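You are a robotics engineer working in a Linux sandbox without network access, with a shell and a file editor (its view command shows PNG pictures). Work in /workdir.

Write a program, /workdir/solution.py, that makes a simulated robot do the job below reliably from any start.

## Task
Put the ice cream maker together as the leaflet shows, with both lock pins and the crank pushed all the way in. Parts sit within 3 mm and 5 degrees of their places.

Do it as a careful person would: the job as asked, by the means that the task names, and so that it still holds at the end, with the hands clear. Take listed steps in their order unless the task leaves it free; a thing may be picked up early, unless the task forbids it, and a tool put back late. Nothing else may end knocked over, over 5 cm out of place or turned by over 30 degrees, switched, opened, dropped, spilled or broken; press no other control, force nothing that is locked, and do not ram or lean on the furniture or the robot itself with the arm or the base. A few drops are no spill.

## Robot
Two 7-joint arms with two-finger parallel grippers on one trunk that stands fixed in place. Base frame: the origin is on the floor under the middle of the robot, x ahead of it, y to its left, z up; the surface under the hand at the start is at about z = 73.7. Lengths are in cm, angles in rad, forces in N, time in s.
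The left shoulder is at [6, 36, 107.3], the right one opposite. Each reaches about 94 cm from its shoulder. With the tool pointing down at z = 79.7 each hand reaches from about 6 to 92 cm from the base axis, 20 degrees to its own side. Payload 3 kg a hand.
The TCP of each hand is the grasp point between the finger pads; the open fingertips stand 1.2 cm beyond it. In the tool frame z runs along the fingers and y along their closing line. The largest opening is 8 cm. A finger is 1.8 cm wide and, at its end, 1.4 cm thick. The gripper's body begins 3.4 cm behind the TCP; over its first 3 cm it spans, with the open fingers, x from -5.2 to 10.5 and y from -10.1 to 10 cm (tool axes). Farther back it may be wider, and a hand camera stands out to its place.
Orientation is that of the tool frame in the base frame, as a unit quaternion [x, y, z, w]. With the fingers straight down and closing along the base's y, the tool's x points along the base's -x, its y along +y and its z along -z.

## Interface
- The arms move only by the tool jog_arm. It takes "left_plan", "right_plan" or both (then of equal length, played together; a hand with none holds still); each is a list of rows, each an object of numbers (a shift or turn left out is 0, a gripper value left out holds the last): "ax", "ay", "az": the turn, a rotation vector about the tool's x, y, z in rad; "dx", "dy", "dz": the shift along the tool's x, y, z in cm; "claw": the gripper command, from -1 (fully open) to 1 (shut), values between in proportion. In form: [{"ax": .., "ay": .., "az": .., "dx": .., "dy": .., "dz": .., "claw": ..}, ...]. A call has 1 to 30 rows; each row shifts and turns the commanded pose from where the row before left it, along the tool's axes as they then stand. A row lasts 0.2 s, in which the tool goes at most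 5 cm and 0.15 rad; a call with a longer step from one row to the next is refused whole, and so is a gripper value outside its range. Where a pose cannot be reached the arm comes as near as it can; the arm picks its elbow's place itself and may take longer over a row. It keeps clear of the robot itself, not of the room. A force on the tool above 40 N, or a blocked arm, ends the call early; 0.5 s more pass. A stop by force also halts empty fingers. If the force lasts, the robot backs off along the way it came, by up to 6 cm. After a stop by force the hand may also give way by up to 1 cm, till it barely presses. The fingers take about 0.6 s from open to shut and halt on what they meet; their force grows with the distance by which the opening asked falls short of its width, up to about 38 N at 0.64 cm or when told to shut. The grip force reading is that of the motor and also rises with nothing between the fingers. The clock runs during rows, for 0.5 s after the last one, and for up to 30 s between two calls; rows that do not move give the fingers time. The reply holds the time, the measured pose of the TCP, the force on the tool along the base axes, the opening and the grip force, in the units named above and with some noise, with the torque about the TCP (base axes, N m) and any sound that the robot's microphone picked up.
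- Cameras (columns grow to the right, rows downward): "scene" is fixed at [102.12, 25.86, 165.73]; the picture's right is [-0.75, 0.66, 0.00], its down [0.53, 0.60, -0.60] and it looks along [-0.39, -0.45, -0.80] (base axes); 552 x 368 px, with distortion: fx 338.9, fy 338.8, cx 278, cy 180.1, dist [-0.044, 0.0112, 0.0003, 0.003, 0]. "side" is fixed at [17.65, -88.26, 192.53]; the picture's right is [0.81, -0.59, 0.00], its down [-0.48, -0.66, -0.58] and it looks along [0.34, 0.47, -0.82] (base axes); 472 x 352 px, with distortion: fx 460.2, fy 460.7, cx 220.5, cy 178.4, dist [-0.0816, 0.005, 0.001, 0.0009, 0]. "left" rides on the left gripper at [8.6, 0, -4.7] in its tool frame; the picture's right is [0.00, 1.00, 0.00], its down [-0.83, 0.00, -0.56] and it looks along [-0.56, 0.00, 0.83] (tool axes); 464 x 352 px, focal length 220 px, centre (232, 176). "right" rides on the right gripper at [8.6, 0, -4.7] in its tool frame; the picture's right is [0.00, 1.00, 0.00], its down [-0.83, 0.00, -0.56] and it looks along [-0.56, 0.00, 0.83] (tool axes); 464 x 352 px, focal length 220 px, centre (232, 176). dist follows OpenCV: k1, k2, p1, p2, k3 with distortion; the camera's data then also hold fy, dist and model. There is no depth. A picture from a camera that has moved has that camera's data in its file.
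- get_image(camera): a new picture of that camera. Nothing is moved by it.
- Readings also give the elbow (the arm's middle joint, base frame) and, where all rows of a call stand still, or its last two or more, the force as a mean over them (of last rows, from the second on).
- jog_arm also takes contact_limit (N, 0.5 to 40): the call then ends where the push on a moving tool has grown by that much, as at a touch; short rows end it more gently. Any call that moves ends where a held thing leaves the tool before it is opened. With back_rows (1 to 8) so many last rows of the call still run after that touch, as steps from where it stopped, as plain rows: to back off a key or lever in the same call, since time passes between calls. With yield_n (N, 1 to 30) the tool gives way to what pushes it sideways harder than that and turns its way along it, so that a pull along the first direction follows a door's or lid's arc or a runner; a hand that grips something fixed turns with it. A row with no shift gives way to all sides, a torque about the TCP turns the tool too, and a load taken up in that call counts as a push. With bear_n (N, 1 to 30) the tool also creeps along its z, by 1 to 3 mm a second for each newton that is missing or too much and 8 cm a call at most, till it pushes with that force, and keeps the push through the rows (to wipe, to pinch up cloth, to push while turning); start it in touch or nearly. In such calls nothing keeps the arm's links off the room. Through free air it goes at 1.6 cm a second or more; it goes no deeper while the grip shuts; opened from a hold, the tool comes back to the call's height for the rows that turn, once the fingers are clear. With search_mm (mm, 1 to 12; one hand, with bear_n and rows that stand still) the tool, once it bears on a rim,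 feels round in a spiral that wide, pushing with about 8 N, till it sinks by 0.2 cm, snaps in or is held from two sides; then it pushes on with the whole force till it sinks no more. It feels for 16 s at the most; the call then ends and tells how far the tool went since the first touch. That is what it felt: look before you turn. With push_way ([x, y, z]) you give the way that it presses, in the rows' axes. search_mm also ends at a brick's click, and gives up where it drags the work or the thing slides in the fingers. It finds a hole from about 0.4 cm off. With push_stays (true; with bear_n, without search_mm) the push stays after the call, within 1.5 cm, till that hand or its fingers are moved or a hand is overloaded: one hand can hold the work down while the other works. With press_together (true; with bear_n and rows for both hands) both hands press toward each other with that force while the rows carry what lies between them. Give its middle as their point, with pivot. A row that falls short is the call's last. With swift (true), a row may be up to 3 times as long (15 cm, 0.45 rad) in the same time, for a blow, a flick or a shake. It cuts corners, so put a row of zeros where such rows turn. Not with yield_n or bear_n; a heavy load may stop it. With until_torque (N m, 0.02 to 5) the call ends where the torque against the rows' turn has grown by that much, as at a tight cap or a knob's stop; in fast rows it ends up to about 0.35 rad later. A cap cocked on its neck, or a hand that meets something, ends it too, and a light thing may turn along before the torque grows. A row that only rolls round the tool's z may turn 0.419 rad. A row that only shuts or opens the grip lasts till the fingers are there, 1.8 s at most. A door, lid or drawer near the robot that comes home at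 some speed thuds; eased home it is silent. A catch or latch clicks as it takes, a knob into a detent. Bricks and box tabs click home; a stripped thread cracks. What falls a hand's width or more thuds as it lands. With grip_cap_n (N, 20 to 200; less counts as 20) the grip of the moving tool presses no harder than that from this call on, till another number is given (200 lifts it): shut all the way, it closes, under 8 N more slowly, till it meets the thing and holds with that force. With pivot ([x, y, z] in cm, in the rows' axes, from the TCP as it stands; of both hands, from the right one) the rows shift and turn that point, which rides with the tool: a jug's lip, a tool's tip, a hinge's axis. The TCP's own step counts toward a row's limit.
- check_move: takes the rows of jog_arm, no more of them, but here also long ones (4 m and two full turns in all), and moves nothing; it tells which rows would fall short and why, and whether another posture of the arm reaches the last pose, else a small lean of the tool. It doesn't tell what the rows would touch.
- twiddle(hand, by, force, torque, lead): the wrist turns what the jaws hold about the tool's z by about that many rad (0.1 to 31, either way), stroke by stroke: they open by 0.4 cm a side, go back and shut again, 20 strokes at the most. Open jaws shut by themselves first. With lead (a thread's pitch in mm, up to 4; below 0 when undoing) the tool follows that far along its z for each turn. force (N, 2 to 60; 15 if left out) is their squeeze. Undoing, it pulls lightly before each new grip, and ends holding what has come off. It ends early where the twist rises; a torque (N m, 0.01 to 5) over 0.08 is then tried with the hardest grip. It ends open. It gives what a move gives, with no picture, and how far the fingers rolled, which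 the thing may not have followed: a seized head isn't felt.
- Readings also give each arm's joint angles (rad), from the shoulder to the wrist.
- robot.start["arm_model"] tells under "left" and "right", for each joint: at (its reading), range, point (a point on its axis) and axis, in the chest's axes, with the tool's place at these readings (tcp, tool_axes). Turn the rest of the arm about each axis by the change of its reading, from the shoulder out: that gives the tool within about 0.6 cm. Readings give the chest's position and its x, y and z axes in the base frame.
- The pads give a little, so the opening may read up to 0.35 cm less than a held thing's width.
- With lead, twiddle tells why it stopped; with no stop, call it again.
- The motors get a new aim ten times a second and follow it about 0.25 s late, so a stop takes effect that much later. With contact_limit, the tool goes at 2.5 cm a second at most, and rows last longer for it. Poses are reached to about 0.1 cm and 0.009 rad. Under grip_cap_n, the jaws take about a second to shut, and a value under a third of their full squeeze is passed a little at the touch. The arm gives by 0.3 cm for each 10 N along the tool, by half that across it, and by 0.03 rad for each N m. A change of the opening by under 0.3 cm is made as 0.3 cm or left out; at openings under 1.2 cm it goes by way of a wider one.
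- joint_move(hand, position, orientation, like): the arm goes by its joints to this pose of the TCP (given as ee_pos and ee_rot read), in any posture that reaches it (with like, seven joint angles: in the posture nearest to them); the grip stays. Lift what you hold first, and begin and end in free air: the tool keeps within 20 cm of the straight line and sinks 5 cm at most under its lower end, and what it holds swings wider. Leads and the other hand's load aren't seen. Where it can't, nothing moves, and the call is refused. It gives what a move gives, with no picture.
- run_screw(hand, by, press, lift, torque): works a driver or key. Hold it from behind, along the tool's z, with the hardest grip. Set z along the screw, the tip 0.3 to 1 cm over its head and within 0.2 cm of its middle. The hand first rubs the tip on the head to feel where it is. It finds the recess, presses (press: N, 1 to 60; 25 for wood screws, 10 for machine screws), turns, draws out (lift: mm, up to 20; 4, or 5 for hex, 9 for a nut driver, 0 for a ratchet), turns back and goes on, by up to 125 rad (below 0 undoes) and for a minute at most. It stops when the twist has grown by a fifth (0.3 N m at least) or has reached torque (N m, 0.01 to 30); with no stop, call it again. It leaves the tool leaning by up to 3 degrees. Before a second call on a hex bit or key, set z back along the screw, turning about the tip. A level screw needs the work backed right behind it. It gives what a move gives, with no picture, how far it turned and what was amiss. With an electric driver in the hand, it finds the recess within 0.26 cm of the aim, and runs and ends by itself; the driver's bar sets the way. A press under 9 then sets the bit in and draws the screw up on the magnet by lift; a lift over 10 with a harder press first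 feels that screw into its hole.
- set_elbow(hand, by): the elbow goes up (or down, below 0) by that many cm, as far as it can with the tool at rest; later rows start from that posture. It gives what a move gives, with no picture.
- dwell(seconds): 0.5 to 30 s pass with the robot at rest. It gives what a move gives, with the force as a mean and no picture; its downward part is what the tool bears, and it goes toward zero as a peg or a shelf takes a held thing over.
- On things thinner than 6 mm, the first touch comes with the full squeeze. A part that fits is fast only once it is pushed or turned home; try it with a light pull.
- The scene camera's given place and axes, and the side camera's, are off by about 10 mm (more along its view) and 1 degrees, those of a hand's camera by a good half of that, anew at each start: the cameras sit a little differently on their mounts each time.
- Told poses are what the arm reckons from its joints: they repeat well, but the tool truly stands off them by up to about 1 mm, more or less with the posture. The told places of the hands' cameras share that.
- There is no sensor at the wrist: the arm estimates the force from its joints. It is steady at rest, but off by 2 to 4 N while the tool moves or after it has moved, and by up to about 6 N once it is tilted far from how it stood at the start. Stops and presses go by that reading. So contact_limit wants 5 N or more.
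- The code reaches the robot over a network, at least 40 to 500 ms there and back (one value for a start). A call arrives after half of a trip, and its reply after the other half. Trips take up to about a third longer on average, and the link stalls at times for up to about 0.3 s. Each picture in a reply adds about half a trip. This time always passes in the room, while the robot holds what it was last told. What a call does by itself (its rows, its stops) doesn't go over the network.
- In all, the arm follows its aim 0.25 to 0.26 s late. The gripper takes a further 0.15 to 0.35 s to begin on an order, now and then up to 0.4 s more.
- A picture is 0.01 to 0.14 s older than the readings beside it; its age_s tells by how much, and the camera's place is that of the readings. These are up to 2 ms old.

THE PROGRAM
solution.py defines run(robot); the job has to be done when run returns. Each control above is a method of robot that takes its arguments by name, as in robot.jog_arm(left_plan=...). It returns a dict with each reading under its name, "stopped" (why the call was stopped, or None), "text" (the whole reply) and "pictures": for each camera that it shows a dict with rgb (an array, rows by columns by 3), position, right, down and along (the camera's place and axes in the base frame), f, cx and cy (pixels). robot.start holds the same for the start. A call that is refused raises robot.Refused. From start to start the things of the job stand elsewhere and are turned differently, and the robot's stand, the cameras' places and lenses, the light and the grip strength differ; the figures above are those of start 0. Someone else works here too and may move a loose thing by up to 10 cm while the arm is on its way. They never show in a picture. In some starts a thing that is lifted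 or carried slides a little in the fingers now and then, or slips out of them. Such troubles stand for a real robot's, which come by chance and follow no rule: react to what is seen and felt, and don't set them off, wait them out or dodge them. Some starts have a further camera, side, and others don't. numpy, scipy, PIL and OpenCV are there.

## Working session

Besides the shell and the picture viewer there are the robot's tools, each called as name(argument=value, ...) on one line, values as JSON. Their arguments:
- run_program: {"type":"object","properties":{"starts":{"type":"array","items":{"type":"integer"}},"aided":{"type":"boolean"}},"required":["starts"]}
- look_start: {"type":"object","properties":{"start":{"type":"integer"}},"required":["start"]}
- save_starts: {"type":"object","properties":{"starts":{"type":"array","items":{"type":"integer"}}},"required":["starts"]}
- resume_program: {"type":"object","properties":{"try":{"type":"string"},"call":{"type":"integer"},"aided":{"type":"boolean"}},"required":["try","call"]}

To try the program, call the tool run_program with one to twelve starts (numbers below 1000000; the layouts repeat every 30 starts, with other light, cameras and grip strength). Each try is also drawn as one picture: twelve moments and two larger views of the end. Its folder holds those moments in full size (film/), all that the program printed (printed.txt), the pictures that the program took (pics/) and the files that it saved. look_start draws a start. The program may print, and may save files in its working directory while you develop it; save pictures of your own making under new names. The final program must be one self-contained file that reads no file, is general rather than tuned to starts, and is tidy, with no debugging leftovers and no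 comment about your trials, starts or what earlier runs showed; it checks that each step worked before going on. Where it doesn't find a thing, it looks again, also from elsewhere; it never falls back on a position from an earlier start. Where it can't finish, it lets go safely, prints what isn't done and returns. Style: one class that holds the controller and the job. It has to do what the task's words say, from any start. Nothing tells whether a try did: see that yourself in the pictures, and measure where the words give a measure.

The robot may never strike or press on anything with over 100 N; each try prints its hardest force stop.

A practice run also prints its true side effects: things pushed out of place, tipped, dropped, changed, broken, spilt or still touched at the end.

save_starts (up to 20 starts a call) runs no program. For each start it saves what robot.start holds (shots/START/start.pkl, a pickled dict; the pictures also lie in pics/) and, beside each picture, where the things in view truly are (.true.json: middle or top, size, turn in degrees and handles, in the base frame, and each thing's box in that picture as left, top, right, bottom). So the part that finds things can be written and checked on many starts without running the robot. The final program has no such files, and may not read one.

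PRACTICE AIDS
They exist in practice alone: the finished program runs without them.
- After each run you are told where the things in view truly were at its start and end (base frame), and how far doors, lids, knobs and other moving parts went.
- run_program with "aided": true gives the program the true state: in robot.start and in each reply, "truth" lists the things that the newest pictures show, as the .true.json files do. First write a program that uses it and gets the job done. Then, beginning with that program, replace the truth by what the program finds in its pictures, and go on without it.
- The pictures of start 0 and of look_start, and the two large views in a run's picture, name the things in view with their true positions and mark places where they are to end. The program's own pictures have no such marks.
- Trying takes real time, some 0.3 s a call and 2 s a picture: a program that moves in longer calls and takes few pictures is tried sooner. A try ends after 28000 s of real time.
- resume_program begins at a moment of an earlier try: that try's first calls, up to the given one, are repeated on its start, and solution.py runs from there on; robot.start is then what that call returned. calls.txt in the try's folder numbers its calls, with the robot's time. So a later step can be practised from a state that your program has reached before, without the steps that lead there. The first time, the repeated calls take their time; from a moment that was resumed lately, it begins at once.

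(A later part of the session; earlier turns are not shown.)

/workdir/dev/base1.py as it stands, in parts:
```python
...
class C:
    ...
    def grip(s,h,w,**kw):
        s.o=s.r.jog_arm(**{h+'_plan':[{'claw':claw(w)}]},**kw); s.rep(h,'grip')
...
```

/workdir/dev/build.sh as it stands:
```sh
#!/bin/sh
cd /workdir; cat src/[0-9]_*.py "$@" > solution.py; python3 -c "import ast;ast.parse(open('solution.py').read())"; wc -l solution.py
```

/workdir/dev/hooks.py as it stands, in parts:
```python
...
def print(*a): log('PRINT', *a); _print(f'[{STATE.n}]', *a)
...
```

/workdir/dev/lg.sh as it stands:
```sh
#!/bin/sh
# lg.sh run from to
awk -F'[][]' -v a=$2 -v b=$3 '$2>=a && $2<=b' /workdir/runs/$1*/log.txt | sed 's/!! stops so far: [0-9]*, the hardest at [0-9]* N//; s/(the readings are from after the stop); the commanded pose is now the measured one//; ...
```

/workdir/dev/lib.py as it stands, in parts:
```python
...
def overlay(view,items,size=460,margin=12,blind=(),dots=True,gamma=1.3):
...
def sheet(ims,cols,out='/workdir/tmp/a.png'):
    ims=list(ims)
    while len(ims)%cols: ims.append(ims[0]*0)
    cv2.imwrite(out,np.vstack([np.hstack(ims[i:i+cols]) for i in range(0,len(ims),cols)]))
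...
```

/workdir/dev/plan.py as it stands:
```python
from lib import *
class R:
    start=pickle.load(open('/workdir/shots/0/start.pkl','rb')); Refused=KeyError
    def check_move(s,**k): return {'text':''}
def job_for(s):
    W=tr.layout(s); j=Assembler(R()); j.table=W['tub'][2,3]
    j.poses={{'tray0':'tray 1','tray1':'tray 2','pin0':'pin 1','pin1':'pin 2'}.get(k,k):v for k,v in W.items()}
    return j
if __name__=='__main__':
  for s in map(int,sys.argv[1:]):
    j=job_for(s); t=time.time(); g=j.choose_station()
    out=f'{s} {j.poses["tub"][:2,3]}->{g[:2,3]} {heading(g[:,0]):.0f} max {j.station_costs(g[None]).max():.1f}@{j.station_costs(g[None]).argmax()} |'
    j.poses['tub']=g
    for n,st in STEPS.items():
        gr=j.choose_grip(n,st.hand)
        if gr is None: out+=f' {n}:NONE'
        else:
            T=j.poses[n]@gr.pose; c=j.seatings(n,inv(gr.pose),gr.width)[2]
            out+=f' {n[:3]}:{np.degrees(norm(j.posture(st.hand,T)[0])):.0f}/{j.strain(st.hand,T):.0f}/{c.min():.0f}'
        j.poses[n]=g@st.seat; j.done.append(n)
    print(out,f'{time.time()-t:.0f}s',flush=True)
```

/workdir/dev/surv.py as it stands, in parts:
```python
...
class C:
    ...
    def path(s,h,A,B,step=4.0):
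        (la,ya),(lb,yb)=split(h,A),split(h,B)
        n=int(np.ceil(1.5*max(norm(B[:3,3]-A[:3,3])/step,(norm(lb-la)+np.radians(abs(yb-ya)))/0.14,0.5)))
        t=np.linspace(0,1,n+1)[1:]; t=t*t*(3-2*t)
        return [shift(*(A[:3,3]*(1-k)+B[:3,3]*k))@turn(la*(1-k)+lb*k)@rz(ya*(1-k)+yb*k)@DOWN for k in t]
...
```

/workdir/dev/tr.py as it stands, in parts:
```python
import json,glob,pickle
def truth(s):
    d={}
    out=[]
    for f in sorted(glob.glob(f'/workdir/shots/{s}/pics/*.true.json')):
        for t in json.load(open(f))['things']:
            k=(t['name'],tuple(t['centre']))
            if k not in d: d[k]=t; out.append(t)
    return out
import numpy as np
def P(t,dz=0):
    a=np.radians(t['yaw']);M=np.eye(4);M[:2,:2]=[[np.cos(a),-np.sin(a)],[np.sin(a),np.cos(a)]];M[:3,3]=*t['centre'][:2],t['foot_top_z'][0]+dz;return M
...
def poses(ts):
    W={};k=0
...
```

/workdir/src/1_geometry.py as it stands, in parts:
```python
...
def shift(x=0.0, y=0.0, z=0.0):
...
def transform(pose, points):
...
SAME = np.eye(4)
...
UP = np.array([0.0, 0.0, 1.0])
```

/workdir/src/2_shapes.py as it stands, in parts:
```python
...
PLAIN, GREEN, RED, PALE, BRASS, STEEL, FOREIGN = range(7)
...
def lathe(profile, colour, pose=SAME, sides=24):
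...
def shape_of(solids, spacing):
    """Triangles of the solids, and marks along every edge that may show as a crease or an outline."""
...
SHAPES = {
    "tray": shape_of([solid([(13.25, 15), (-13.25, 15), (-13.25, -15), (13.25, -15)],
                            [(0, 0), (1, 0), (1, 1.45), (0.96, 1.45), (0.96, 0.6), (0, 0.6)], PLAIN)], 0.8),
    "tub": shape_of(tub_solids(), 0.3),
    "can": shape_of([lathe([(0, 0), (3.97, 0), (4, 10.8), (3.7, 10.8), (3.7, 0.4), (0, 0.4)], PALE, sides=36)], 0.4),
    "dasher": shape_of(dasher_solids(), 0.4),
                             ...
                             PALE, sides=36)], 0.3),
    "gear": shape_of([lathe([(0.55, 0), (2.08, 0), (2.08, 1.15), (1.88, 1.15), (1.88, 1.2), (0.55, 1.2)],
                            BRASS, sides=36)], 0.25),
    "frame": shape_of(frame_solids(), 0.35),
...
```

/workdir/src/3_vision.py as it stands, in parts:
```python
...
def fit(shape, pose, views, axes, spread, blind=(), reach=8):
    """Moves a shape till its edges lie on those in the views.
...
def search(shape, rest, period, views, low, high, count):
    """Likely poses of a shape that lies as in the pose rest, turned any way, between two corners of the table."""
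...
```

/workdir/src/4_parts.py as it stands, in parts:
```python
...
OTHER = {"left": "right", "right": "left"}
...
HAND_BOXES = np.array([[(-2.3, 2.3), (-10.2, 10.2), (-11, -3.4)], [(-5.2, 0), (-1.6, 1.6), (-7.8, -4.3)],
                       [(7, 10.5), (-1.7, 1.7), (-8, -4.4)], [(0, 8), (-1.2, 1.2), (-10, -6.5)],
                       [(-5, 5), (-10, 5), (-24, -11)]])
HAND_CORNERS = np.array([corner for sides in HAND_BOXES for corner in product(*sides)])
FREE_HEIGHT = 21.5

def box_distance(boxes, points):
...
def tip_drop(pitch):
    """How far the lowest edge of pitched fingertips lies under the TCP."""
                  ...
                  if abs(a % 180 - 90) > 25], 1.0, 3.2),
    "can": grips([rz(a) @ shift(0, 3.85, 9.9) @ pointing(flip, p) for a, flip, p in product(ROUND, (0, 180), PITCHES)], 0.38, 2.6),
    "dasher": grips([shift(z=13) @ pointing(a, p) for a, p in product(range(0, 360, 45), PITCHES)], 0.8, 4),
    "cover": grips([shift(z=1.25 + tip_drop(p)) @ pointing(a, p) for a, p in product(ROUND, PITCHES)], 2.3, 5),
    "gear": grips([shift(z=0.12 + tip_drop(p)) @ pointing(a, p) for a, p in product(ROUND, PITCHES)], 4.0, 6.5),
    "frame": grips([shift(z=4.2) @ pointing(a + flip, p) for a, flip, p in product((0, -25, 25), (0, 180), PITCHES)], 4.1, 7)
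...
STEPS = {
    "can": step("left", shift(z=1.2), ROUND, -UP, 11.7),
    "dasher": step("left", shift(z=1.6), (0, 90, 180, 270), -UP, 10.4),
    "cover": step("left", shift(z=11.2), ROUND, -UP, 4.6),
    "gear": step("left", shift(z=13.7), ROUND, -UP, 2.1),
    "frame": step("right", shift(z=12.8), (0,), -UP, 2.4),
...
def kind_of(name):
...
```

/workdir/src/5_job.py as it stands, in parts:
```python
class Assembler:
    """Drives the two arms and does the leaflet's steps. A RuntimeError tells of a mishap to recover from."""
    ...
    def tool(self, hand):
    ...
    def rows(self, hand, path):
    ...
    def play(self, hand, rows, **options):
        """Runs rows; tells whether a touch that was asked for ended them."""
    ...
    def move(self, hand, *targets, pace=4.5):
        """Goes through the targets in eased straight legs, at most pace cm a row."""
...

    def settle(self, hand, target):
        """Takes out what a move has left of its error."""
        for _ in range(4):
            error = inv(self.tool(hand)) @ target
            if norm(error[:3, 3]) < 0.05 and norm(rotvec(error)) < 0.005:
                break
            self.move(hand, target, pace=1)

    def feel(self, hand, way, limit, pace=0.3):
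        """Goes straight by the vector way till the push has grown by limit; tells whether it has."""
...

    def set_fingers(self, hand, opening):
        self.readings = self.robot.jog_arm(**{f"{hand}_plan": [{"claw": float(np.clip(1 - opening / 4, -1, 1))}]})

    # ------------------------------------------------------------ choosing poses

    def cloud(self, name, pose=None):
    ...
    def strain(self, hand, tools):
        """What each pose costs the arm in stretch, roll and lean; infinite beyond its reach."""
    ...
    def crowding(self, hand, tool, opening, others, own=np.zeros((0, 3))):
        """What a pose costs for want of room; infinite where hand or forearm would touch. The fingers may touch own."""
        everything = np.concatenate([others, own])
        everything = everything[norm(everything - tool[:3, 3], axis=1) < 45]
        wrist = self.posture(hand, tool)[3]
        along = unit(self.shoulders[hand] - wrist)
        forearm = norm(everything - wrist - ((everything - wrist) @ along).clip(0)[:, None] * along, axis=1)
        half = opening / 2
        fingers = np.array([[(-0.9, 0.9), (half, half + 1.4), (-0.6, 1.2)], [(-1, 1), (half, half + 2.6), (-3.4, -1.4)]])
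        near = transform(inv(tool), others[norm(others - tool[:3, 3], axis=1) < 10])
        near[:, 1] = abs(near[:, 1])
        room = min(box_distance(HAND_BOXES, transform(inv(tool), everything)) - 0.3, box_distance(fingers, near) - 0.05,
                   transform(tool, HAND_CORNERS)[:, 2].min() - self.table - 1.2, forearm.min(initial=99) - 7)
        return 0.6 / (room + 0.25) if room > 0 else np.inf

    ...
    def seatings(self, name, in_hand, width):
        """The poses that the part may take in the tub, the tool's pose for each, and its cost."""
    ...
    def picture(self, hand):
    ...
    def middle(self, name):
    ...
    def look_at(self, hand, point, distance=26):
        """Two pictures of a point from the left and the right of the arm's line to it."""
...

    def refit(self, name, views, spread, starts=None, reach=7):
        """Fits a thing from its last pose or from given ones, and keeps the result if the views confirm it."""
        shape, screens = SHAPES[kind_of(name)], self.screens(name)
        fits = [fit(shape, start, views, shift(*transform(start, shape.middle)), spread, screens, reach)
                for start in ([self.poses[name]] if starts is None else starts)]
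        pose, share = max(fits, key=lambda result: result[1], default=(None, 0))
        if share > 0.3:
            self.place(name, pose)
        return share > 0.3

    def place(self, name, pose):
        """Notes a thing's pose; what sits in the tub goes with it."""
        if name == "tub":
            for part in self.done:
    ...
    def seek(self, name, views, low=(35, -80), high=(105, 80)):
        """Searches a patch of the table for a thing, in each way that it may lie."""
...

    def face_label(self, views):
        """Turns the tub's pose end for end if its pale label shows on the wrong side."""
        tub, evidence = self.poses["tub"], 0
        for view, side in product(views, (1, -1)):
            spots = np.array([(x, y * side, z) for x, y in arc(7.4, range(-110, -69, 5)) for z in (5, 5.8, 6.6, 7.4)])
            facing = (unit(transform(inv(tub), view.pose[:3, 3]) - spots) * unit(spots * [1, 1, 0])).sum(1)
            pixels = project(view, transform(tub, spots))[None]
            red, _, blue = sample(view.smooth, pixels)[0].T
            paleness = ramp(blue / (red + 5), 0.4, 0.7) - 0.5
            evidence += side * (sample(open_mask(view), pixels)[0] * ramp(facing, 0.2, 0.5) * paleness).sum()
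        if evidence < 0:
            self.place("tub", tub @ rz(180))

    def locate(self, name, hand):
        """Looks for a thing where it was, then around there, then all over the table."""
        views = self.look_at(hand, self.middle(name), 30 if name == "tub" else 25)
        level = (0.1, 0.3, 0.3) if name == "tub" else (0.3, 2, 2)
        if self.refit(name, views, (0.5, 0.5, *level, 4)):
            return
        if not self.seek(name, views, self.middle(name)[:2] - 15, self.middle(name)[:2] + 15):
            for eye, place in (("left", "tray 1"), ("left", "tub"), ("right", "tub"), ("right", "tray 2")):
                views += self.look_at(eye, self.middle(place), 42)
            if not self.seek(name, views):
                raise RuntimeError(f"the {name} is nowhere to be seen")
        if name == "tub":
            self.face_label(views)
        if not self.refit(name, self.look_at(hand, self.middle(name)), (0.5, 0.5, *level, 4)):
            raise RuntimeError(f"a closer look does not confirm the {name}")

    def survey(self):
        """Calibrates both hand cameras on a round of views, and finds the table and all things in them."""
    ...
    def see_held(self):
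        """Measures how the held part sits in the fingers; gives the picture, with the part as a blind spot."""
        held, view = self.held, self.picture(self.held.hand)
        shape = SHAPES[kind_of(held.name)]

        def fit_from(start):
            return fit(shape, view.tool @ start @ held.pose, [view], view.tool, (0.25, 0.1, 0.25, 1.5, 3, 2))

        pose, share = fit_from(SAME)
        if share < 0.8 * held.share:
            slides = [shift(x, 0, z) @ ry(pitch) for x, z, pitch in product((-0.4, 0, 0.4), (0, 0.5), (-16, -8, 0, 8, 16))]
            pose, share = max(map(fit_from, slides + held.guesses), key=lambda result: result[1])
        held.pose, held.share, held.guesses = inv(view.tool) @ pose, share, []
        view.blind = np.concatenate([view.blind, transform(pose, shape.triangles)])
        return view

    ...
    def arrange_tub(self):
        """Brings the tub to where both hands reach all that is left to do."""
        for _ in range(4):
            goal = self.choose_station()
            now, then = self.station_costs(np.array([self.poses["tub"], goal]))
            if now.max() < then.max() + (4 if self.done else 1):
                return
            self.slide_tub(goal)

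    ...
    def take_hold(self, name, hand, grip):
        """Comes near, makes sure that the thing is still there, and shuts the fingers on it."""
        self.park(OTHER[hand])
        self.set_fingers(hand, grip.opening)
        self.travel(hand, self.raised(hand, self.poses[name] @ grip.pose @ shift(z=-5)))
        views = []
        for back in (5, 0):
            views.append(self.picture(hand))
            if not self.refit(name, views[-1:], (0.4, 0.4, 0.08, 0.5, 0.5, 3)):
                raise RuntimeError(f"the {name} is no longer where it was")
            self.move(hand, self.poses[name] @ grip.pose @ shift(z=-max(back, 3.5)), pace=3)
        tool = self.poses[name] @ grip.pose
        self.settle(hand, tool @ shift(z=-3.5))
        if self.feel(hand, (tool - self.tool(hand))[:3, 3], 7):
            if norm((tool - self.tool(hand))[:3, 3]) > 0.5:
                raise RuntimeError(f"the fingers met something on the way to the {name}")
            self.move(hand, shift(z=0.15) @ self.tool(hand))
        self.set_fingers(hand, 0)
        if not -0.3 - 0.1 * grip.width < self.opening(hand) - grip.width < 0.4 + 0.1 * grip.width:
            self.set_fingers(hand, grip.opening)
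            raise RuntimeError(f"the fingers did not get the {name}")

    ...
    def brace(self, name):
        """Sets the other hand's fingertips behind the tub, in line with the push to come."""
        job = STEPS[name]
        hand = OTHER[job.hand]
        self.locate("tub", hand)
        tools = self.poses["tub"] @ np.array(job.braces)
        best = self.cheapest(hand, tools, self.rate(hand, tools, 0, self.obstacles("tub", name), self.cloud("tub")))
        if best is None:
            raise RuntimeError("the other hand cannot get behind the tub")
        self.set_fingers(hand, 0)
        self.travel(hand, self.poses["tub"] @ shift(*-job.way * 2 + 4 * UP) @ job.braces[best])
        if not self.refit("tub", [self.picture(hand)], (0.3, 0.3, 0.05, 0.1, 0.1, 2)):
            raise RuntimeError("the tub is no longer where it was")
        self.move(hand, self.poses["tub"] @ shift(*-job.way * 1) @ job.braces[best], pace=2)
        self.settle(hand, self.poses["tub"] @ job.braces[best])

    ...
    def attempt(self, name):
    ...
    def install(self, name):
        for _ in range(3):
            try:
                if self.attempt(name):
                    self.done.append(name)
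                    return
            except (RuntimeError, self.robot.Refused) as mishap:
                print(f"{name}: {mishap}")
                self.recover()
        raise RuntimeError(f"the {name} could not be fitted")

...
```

```bash
cd /workdir && cat >> dev/lib.py <<'E'
def load(run):
    d=pickle.load(open(glob.glob(f'/workdir/runs/{run}*/dump.pkl')[0],'rb'))
    vs=[]
    for v in d['views']:
        v=SimpleNamespace(**v); v.rgb=cv2.imdecode(v.rgb,1); v.smooth=cv2.GaussianBlur(v.rgb.astype(np.float32),(0,0),0.6); vs.append(v)
    d['views']=vs
    return SimpleNamespace(**d)
def view_at(d,n): return next(v for v in d.views if int(v.name)>=n)
E
cd dev; export OMP_NUM_THREADS=1 OPENBLAS_NUM_THREADS=1; ./lg.sh 012_start152 92 96 400; cat > /tmp/a.py <<'E'
import sys; sys.path.insert(0,'/workdir/dev')
from plan import *
d=load('012_start152'); f=d.fits[-1]; j=Assembler(R()); j.poses=f['world']; j.table=d.table; j.clutter=d.clutter
print(len(d.clutter), d.clutter.min(0), d.clutter.max(0))
ih=inv(d.views[-1].tool)@f['out'][0]
s,t,c=j.seatings('can',ih,0.38); print(c, j.strain('left',t))
for r in ['012_start126','012_start155','012_start149']:
    d=load(r); print(len(d.clutter), d.clutter.min(0), d.clutter.max(0))
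ims=[]
for r,ns in (('012_start126',(192,196)),('012_start155',(247,257,264,274))):
    d=load(r)
    for n in ns:
        f=max([f for f in d.fits if f['n']==n and f['kind']=='gear'],key=lambda f:f['out'][1]); v=d.views[f['views'][-1]]
        ims.append(overlay(v,[('gear',f['out'][0])]))
sheet(ims,3)
E
python3 /tmp/a.py
```

```text
[92] . l pick>move 5 t 198.0 [75.9 21.94 87.19] F [ 0. -1. -3.] w 0.36 29.0 
[93] . l pick>move 8 t 200.1 [ 75.91 21.98 104.96] F [ 0. -1. -2.] w 0.36 29.2 
[94] held can n=1 v=1 share 0.59 moved 0.14 err [-0.14 0.06 0.14] yaw -168.8 tilt 0.9/1 inhand [ 0.08 -3.8 10.08]
[94] PRINT can: set_down
[95] . l recover>move 1 t 201.0 [ 75.93 21.96 105.11] F [ 0. -1. -2.] w 0.36 28.9 
[96] . r recover>move 1 t 201.8 [ 38.1 -41.97 111.61] F [-0. 1. 2.] w 3.17 0.1 
[96] ATTEMPT can t=201.8
[96] PRINT can: set_down
193 [ 88.46 -44.42  76.91] [103.81 -19.91  90.05]
[inf inf inf inf inf inf inf inf inf inf inf inf] [1.3  2.01 1.71 1.02 1.25 2.92  inf 2.69 1.02 0.29 0.06 0.36]
283 [ 96.44 -14.03  77.47] [106.3   23.43  87.14]
84 [88.85 29.38 76.77] [101.96  59.31  86.32]
150 [ 93.9  -17.62  76.84] [105.1   20.57  86.15]
```

View /workdir/tmp/a.png

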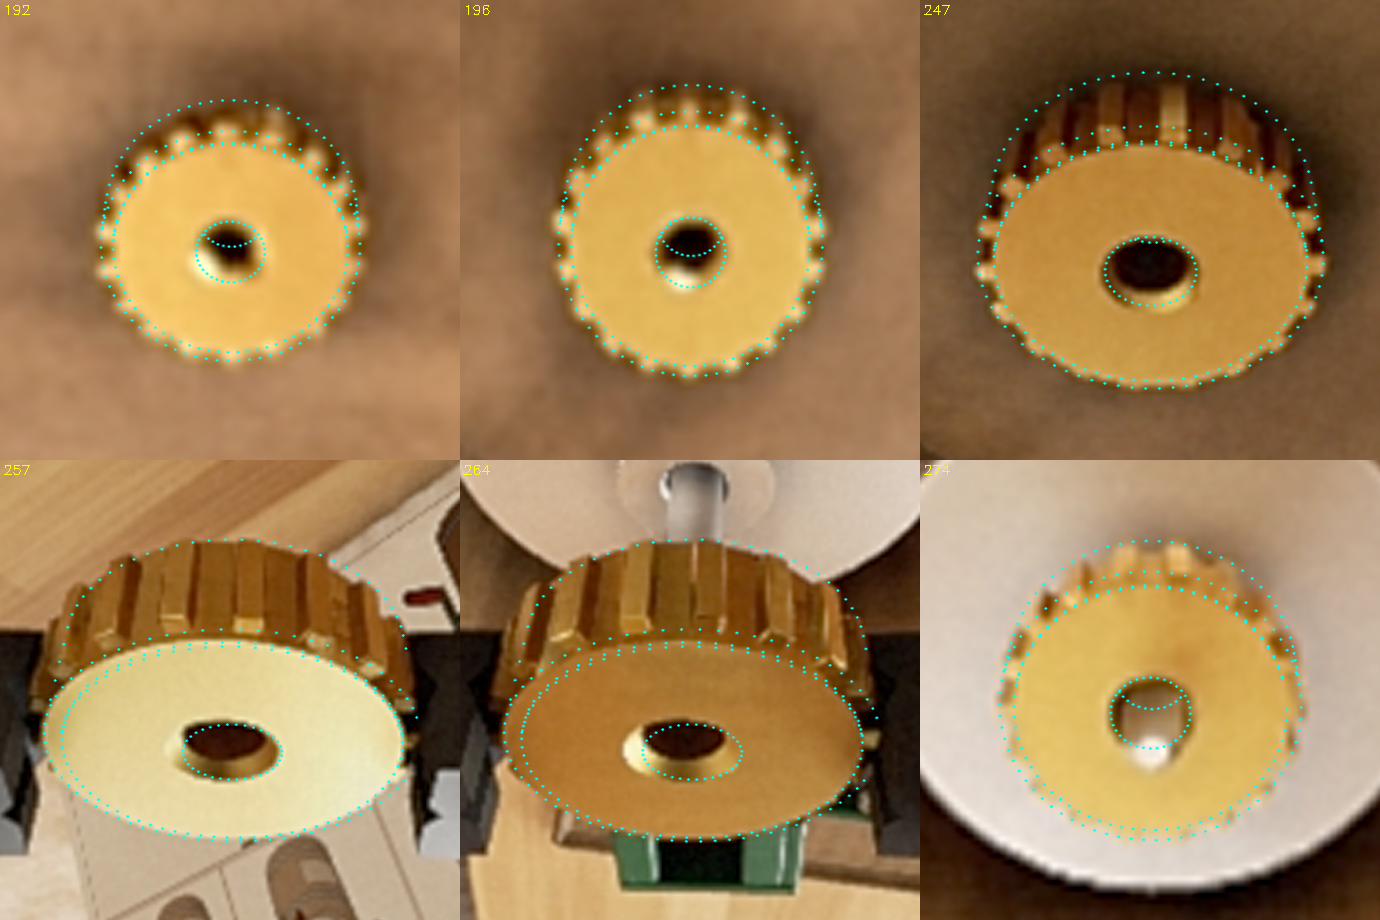

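```bash
cd /workdir && cat >> dev/lib.py <<'E'
TN = {'ice cream tub': 'tub', 'cream can': 'can', 'dasher': 'dasher', 'can cover': 'cover', 'drive gear': 'gear', 'gear frame': 'frame', 'can tray': 'tray', 'gear tray': 'tray', 'lock pin': 'pin', 'hand crank': 'crank'}
def versus(kind,pose,views):
    c=transform(pose,SHAPES[kind].middle); ts=[t for v in views[::-1] for t in v.truth or [] if TN.get(t['name'])==kind]
    if not ts: return np.full(3,np.nan),None
    t=min(ts,key=lambda t:norm(c-t['centre'])); return c-t['centre'],t
def screens_of(f):
    if f['by']=='fit_from': return []
    mine=min([n for n in f['world'] if kind_of(n)==f['kind']],key=lambda n:norm((f['world'][n]-f['pose'])[:3,3]),default=None)
    return [transform(p,SHAPES[kind_of(n)].triangles) for n,p in f['world'].items() if n!=mine and n!=f['held'] and kind_of(n)!='tray']
def best_fits(d,k):
    g={}
    for f in d.fits:
        if f['kind']==k: g.setdefault((f['n'],tuple(f['views']),tuple(f['spread'])),[]).append(f)
    return [(fs[0] if fs[0]['by']=='fit_from' else max(fs,key=lambda f:f['out'][1])) for fs in g.values()]
def replay(d,f,pose=None):
    vs=[d.views[i] for i in f['views']]
    p,s=fit(SHAPES[f['kind']],f['pose'] if pose is None else pose,vs,f['axes'],f['spread'],screens_of(f),f['reach'])
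    return p,s,versus(f['kind'],p,vs)[0]
E
cd dev; export OMP_NUM_THREADS=1 OPENBLAS_NUM_THREADS=1;  cat > /tmp/a.py <<'E'
import sys; sys.path.insert(0,'/workdir/dev')
from plan import *
ds=[load(r) for r in ('012_start126','012_start155')]
for R0,r1,h in ((2.05,1.9,0.62),(2.05,1.95,0.62),(2.0,1.9,0.6),(1.9,1.9,0.6)):
    SHAPES['gear']=shape_of([lathe([(0.47,0),(R0,0),(R0,0.75),(r1,1.2),(h,1.2),(0.47,1.05)],BRASS,sides=36)],0.25)
    print(R0,r1,h); ims=[]
    for d in ds:
        held=None
        for f in best_fits(d,'gear')[:9]:
            v=d.views[f['views'][-1]]
            p,s,e=replay(d,f,v.tool@held if held is not None and f['by']=='fit_from' else None)
            if f['by']=='fit_from': held=inv(v.tool)@p
            print(f['n'],f'{s:.2f}',e,end=' | ')
            if f['n'] in (196,257,264): ims.append(overlay(v,[('gear',p)]))
        print()
    if R0==2.0: sheet(ims,3)
d=load('012_start152'); f=d.fits[-1]; j=Assembler(R()); j.poses=f['world']; j.table=d.table; j.clutter=d.clutter
ih=inv(d.views[-1].tool)@f['out'][0]; print(ih,inv(ih))
s,t,c=j.seatings('can',ih,0.38)
for T in t: print(np.round([box_distance(b[None],transform(inv(T),j.cloud('tub'))) for b in HAND_BOXES],2),(inv(j.poses['tub'])@T)[:3,3])
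E
python3 /tmp/a.py
```

```text
2.05 1.9 0.62
30 0.40 [0.05 0.14 0.21] | 192 0.36 [-0.02  0.11  0.24] | 196 0.30 [0.03 0.07 0.11] | 202 0.37 [-0.01  0.12  0.24] | 206 0.32 [0.07 0.09 0.09] | 212 0.37 [-0.    0.13  0.24] | 216 0.34 [0.08 0.11 0.06] | 
30 0.51 [-0.02 -0.05  0.06] | 241 0.39 [-0.02 -0.01  0.18] | 245 0.35 [ 0.06 -0.08 -0.  ] | 247 0.41 [ 0.02 -0.02  0.01] | 257 0.42 [ 0.01  0.06 -0.  ] | 260 0.50 [-0.01  0.03 -0.05] | 262 0.50 [ 0.01 -0.01 -0.09] | 264 0.47 [ 0.03 -0.08 -0.08] | 274 0.44 [ 0.09 -0.03 -0.08] | 
2.05 1.95 0.62
30 0.42 [-0.    0.15  0.21] | 192 0.37 [-0.01  0.12  0.17] | 196 0.31 [0.01 0.1  0.11] | 202 0.38 [-0.01  0.13  0.16] | 206 0.34 [0.04 0.12 0.09] | 212 0.37 [0.01 0.14 0.16] | 216 0.34 [0.05 0.13 0.06] | 
30 0.51 [-0.02 -0.07  0.05] | 241 0.40 [-0.02 -0.01  0.1 ] | 245 0.34 [ 0.03 -0.07 -0.01] | 247 0.41 [ 0.05 -0.04 -0.04] | 257 0.47 [ 0.18 -0.05 -0.11] | 260 0.57 [ 0.05 -0.27 -0.22] | 262 0.57 [ 0.07 -0.27 -0.25] | 264 0.59 [ 0.09 -0.3  -0.21] | 274 0.45 [ 0.11 -0.04 -0.18] | 
2.0 1.9 0.6
30 0.40 [0.04 0.11 0.21] | 192 0.35 [-0.01  0.12  0.22] | 196 0.31 [0.02 0.09 0.12] | 202 0.36 [-0.01  0.12  0.23] | 206 0.33 [0.06 0.11 0.1 ] | 212 0.37 [-0.01  0.13  0.24] | 216 0.34 [0.05 0.13 0.07] | 
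30 0.51 [-0.04 -0.08  0.07] | 241 0.38 [-0.02 -0.02  0.19] | 245 0.35 [ 0.07 -0.08 -0.  ] | 247 0.42 [ 0.01 -0.    0.02] | 257 0.45 [ 0.03  0.04 -0.02] | 260 0.53 [-0.01 -0.04 -0.09] | 262 0.52 [ 0.01 -0.04 -0.11] | 264 0.52 [ 0.03 -0.08 -0.08] | 274 0.43 [ 0.08 -0.04 -0.11] | 
1.9 1.9 0.6
30 0.40 [0.04 0.11 0.16] | 192 0.34 [0.   0.14 0.22] | 196 0.32 [-0.01  0.13  0.12] | 202 0.35 [-0.03  0.13  0.27] | 206 0.34 [0.04 0.14 0.1 ] | 212 0.35 [-0.02  0.13  0.27] | 216 0.33 [-0.01  0.15  0.08] | 
30 0.51 [-0.06 -0.1   0.06] | 241 0.37 [-0.   -0.01  0.18] | 245 0.35 [ 0.05 -0.06  0.  ] | 247 0.44 [ 0.01 -0.01  0.01] | 257 0.53 [ 0.03  0.05 -0.02] | 260 0.61 [-0.01 -0.02 -0.08] | 262 0.57 [ 0.   -0.02 -0.1 ] | 264 0.60 [ 0.03 -0.04 -0.06] | 274 0.42 [ 0.07 -0.04 -0.11] | 
[[-0.51  0.86  0.01  0.08]
 [ 0.86  0.51 -0.01 -3.8 ]
 [-0.01  0.01 -1.   10.08]
 [ 0.    0.    0.    1.  ]] [[-0.51  0.86 -0.01  3.42]
 [ 0.86  0.51  0.01  1.79]
 [ 0.01 -0.01 -1.   10.06]
 [ 0.    0.    0.    1.  ]]
[0.   0.29 2.85 3.81 6.97] [ 3.42  1.79 11.26]
[0.   1.56 2.85 3.22 7.  ] [ 3.86 -0.16 11.26]
[0.   2.59 1.53 2.65 7.05] [ 3.26 -2.07 11.26]
[1.71 2.59 0.54 2.62 7.05] [ 1.79 -3.42 11.26]
[1.71 1.82 0.65 2.79 7.18] [-0.16 -3.86 11.26]
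[1.71 0.29 2.85 4.91 6.99] [-2.07 -3.26 11.26]
[0.   0.29 2.85 3.63 6.97] [-3.42 -1.79 11.26]
[0.   1.56 2.85 3.15 7.  ] [-3.86  0.16 11.26]
[0.   2.59 1.53 2.62 7.05] [-3.26  2.07 11.26]
[1.71 2.59 0.54 2.62 7.05] [-1.79  3.42 11.26]
[1.71 1.99 0.65 2.79 7.21] [ 0.16  3.86 11.26]
[1.71 0.29 2.85 4.91 6.99] [ 2.07  3.26 11.26]
```

View /workdir/tmp/a.png

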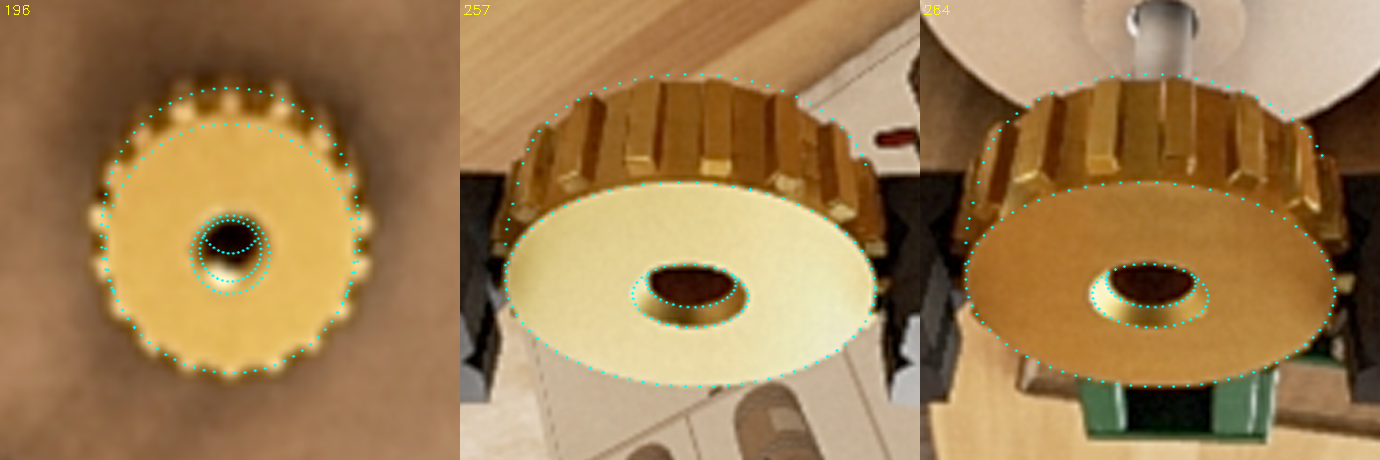

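```bash
cd /workdir && cat > dev/ed.py <<'E'
import glob
def rep(old,new,n=1):
    hits=[f for f in glob.glob('/workdir/src/*.py')+['/workdir/dev/hooks.py'] if old in open(f).read()]
    assert len(hits)==1,(len(hits),old)
    s=open(hits[0]).read(); assert s.count(old)==n,(s.count(old),old)
    open(hits[0],'w').write(s.replace(old,new))
def method(name,new):
    """replace a whole method of the class"""
    import re
    f='/workdir/src/5_job.py'; s=open(f).read()
    m=re.search(r'^    def %s\(.*?(?=^    def |^    # ---|^\ndef )'%name,s,re.S|re.M); assert m,name
    open(f,'w').write(s[:m.start()]+(new.strip('\n')+'\n\n' if new.strip() else '')+s[m.end():])
E
cat > /tmp/e.py <<'E'
import sys; sys.path.insert(0,'/workdir/dev')
from ed import *
rep('''[lathe([(0.55, 0), (2.08, 0), (2.08, 1.15), (1.88, 1.15), (1.88, 1.2), (0.55, 1.2)],
                            BRASS, sides=36)], 0.25)''','''[lathe([(0.47, 0), (1.9, 0), (1.9, 1.2), (0.6, 1.2), (0.47, 1.05)], BRASS, sides=36)], 0.25)''')
rep('shift(0, 3.85, 9.9)','shift(0, 3.85, 10.1)')
rep('shift(z=1.25 + tip_drop(p))','shift(z=1.42 + tip_drop(p))')
rep('shift(z=0.12 + tip_drop(p))','shift(z=0.2 + tip_drop(p))')
method('settle','''
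    def settle(self, hand, target):
        """Goes to a pose nearby and takes out the error of place that the joints' play leaves."""
        self.move(hand, target, pace=1)
        for _ in range(2):
            error = (target - self.tool(hand))[:3, 3]
            if norm(error) > 0.07:
                self.play(hand, self.rows(hand, [shift(*error) @ self.tool(hand)]))
''')
method('set_fingers','''
    def set_fingers(self, hand, opening):
        self.play(hand, [{"claw": float(np.clip(1 - opening / 4, -1, 1))}])
''')
rep('''        half = opening / 2
        fingers = np.array([[(-0.9, 0.9), (half, half + 1.4), (-0.6, 1.2)], [(-1, 1), (half, half + 2.6), (-3.4, -1.4)]])
''','')
rep('''        near[:, 1] = abs(near[:, 1])
''','''        near[:, 1] = abs(near[:, 1]) - opening / 2 - FINGER_FLARE * (-0.3 - near[:, 2]).clip(0)
''')
rep('box_distance(fingers, near) - 0.05','box_distance(FINGER_BOX, near) - 0.05')
rep('''FREE_HEIGHT = 21.5''','''FINGER_BOX = np.array([[(-0.95, 0.95), (0, 1.45), (-3.4, 1.2)]])
FINGER_FLARE = 0.58
FREE_HEIGHT = 21.5''')
method('refit','''
    def refit(self, name, views, spread, starts=None, reach=7):
        """Fits a thing from its last pose or from given ones, and keeps the result if the views confirm it."""
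        shape, screens = SHAPES[kind_of(name)], self.screens(name)
        needed, starts = (0.24, [self.poses[name]]) if starts is None else (0.3, starts)
        if name == "tub":
            spread = (*spread[:3], 0.02, 0.02, spread[5])
        fits = [fit(shape, start, views, shift(*transform(start, shape.middle)), spread, screens, reach) for start in starts]
        pose, share = max(fits, key=lambda result: result[1], default=(None, 0))
        if share > needed:
            self.place(name, pose)
        return share > needed
''')
rep('''    def face_label(self, views):
        """Turns the tub's pose end for end if its pale label shows on the wrong side."""
        tub, evidence = self.poses["tub"], 0
''','''    def face_label(self, views, before):
        """Turns the tub's pose end for end if its pale label, or else its pose before, speaks for that."""
        tub = self.poses["tub"]
        evidence = 3 * tub[:3, 0] @ before[:3, 0]
''')
rep('''        self.face_label(views)
        self.poses["tray 1"]''','''        self.face_label(views, 0 * SAME)
        self.poses["tray 1"]''')
method('locate','''
    def locate(self, name, hand):
        """Looks for a thing where it was, then around there, then all over the table."""
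        before, spread = self.poses[name], (0.5, 0.5, 0.2, 2, 2, 4)
        views = self.look_at(hand, self.middle(name), 30 if name == "tub" else 25)
        if self.refit(name, views, spread, [before]):
            return
        if not self.seek(name, views, self.middle(name)[:2] - 15, self.middle(name)[:2] + 15):
            for eye, place in (("left", "tray 1"), ("left", "tub"), ("right", "tub"), ("right", "tray 2")):
                views += self.look_at(eye, self.middle(place), 42)
            if not self.seek(name, views):
                raise RuntimeError(f"the {name} is nowhere to be seen")
        if name == "tub":
            self.face_label(views, before)
        if not self.refit(name, self.look_at(hand, self.middle(name)), spread):
            raise RuntimeError(f"a closer look does not confirm the {name}")
''')
rep('''            pose, share = max(map(fit_from, slides + held.guesses), key=lambda result: result[1])
''','''            rival, rival_share = max(map(fit_from, slides + held.guesses), key=lambda result: result[1])
            if rival_share > 1.15 * share:
                pose, share = rival, rival_share
''')
rep('shift(*-job.way * 2 + 4 * UP) @ job.braces[best]','shift(*job.way * 2.5 + 3 * UP) @ job.braces[best]')
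rep('shift(*-job.way * 1) @ job.braces[best]','shift(*job.way) @ job.braces[best]')
rep('(4 if self.done else 1)','(4 if self.done else 2)')
rep('''        for _ in range(3):
            try:
                if self.attempt(name):''','''        for retry in range(4):
            try:
                if retry:
                    self.locate("tub", OTHER[self.held.hand] if self.held else STEPS[name].hand)
                if self.attempt(name):''')
rep('''        views = []
        for back in (5, 0):
            views.append(self.picture(hand))
            if not self.refit(name, views[-1:], (0.4, 0.4, 0.08, 0.5, 0.5, 3)):
                raise RuntimeError(f"the {name} is no longer where it was")
            self.move(hand, self.poses[name] @ grip.pose @ shift(z=-max(back, 3.5)), pace=3)
        tool = self.poses[name] @ grip.pose
        self.settle(hand, tool @ shift(z=-3.5))
''','''        for approach in (self.move, self.settle):
            if not self.refit(name, [self.picture(hand)], (0.4, 0.4, 0.08, 0.5, 0.5, 3)):
                raise RuntimeError(f"the {name} is no longer where it was")
            tool = self.poses[name] @ grip.pose
            approach(hand, tool @ shift(z=-4))
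''')
E
python3 /tmp/e.py && sh dev/build.sh dev/hooks.py
```

```text
1200 solution.py
```

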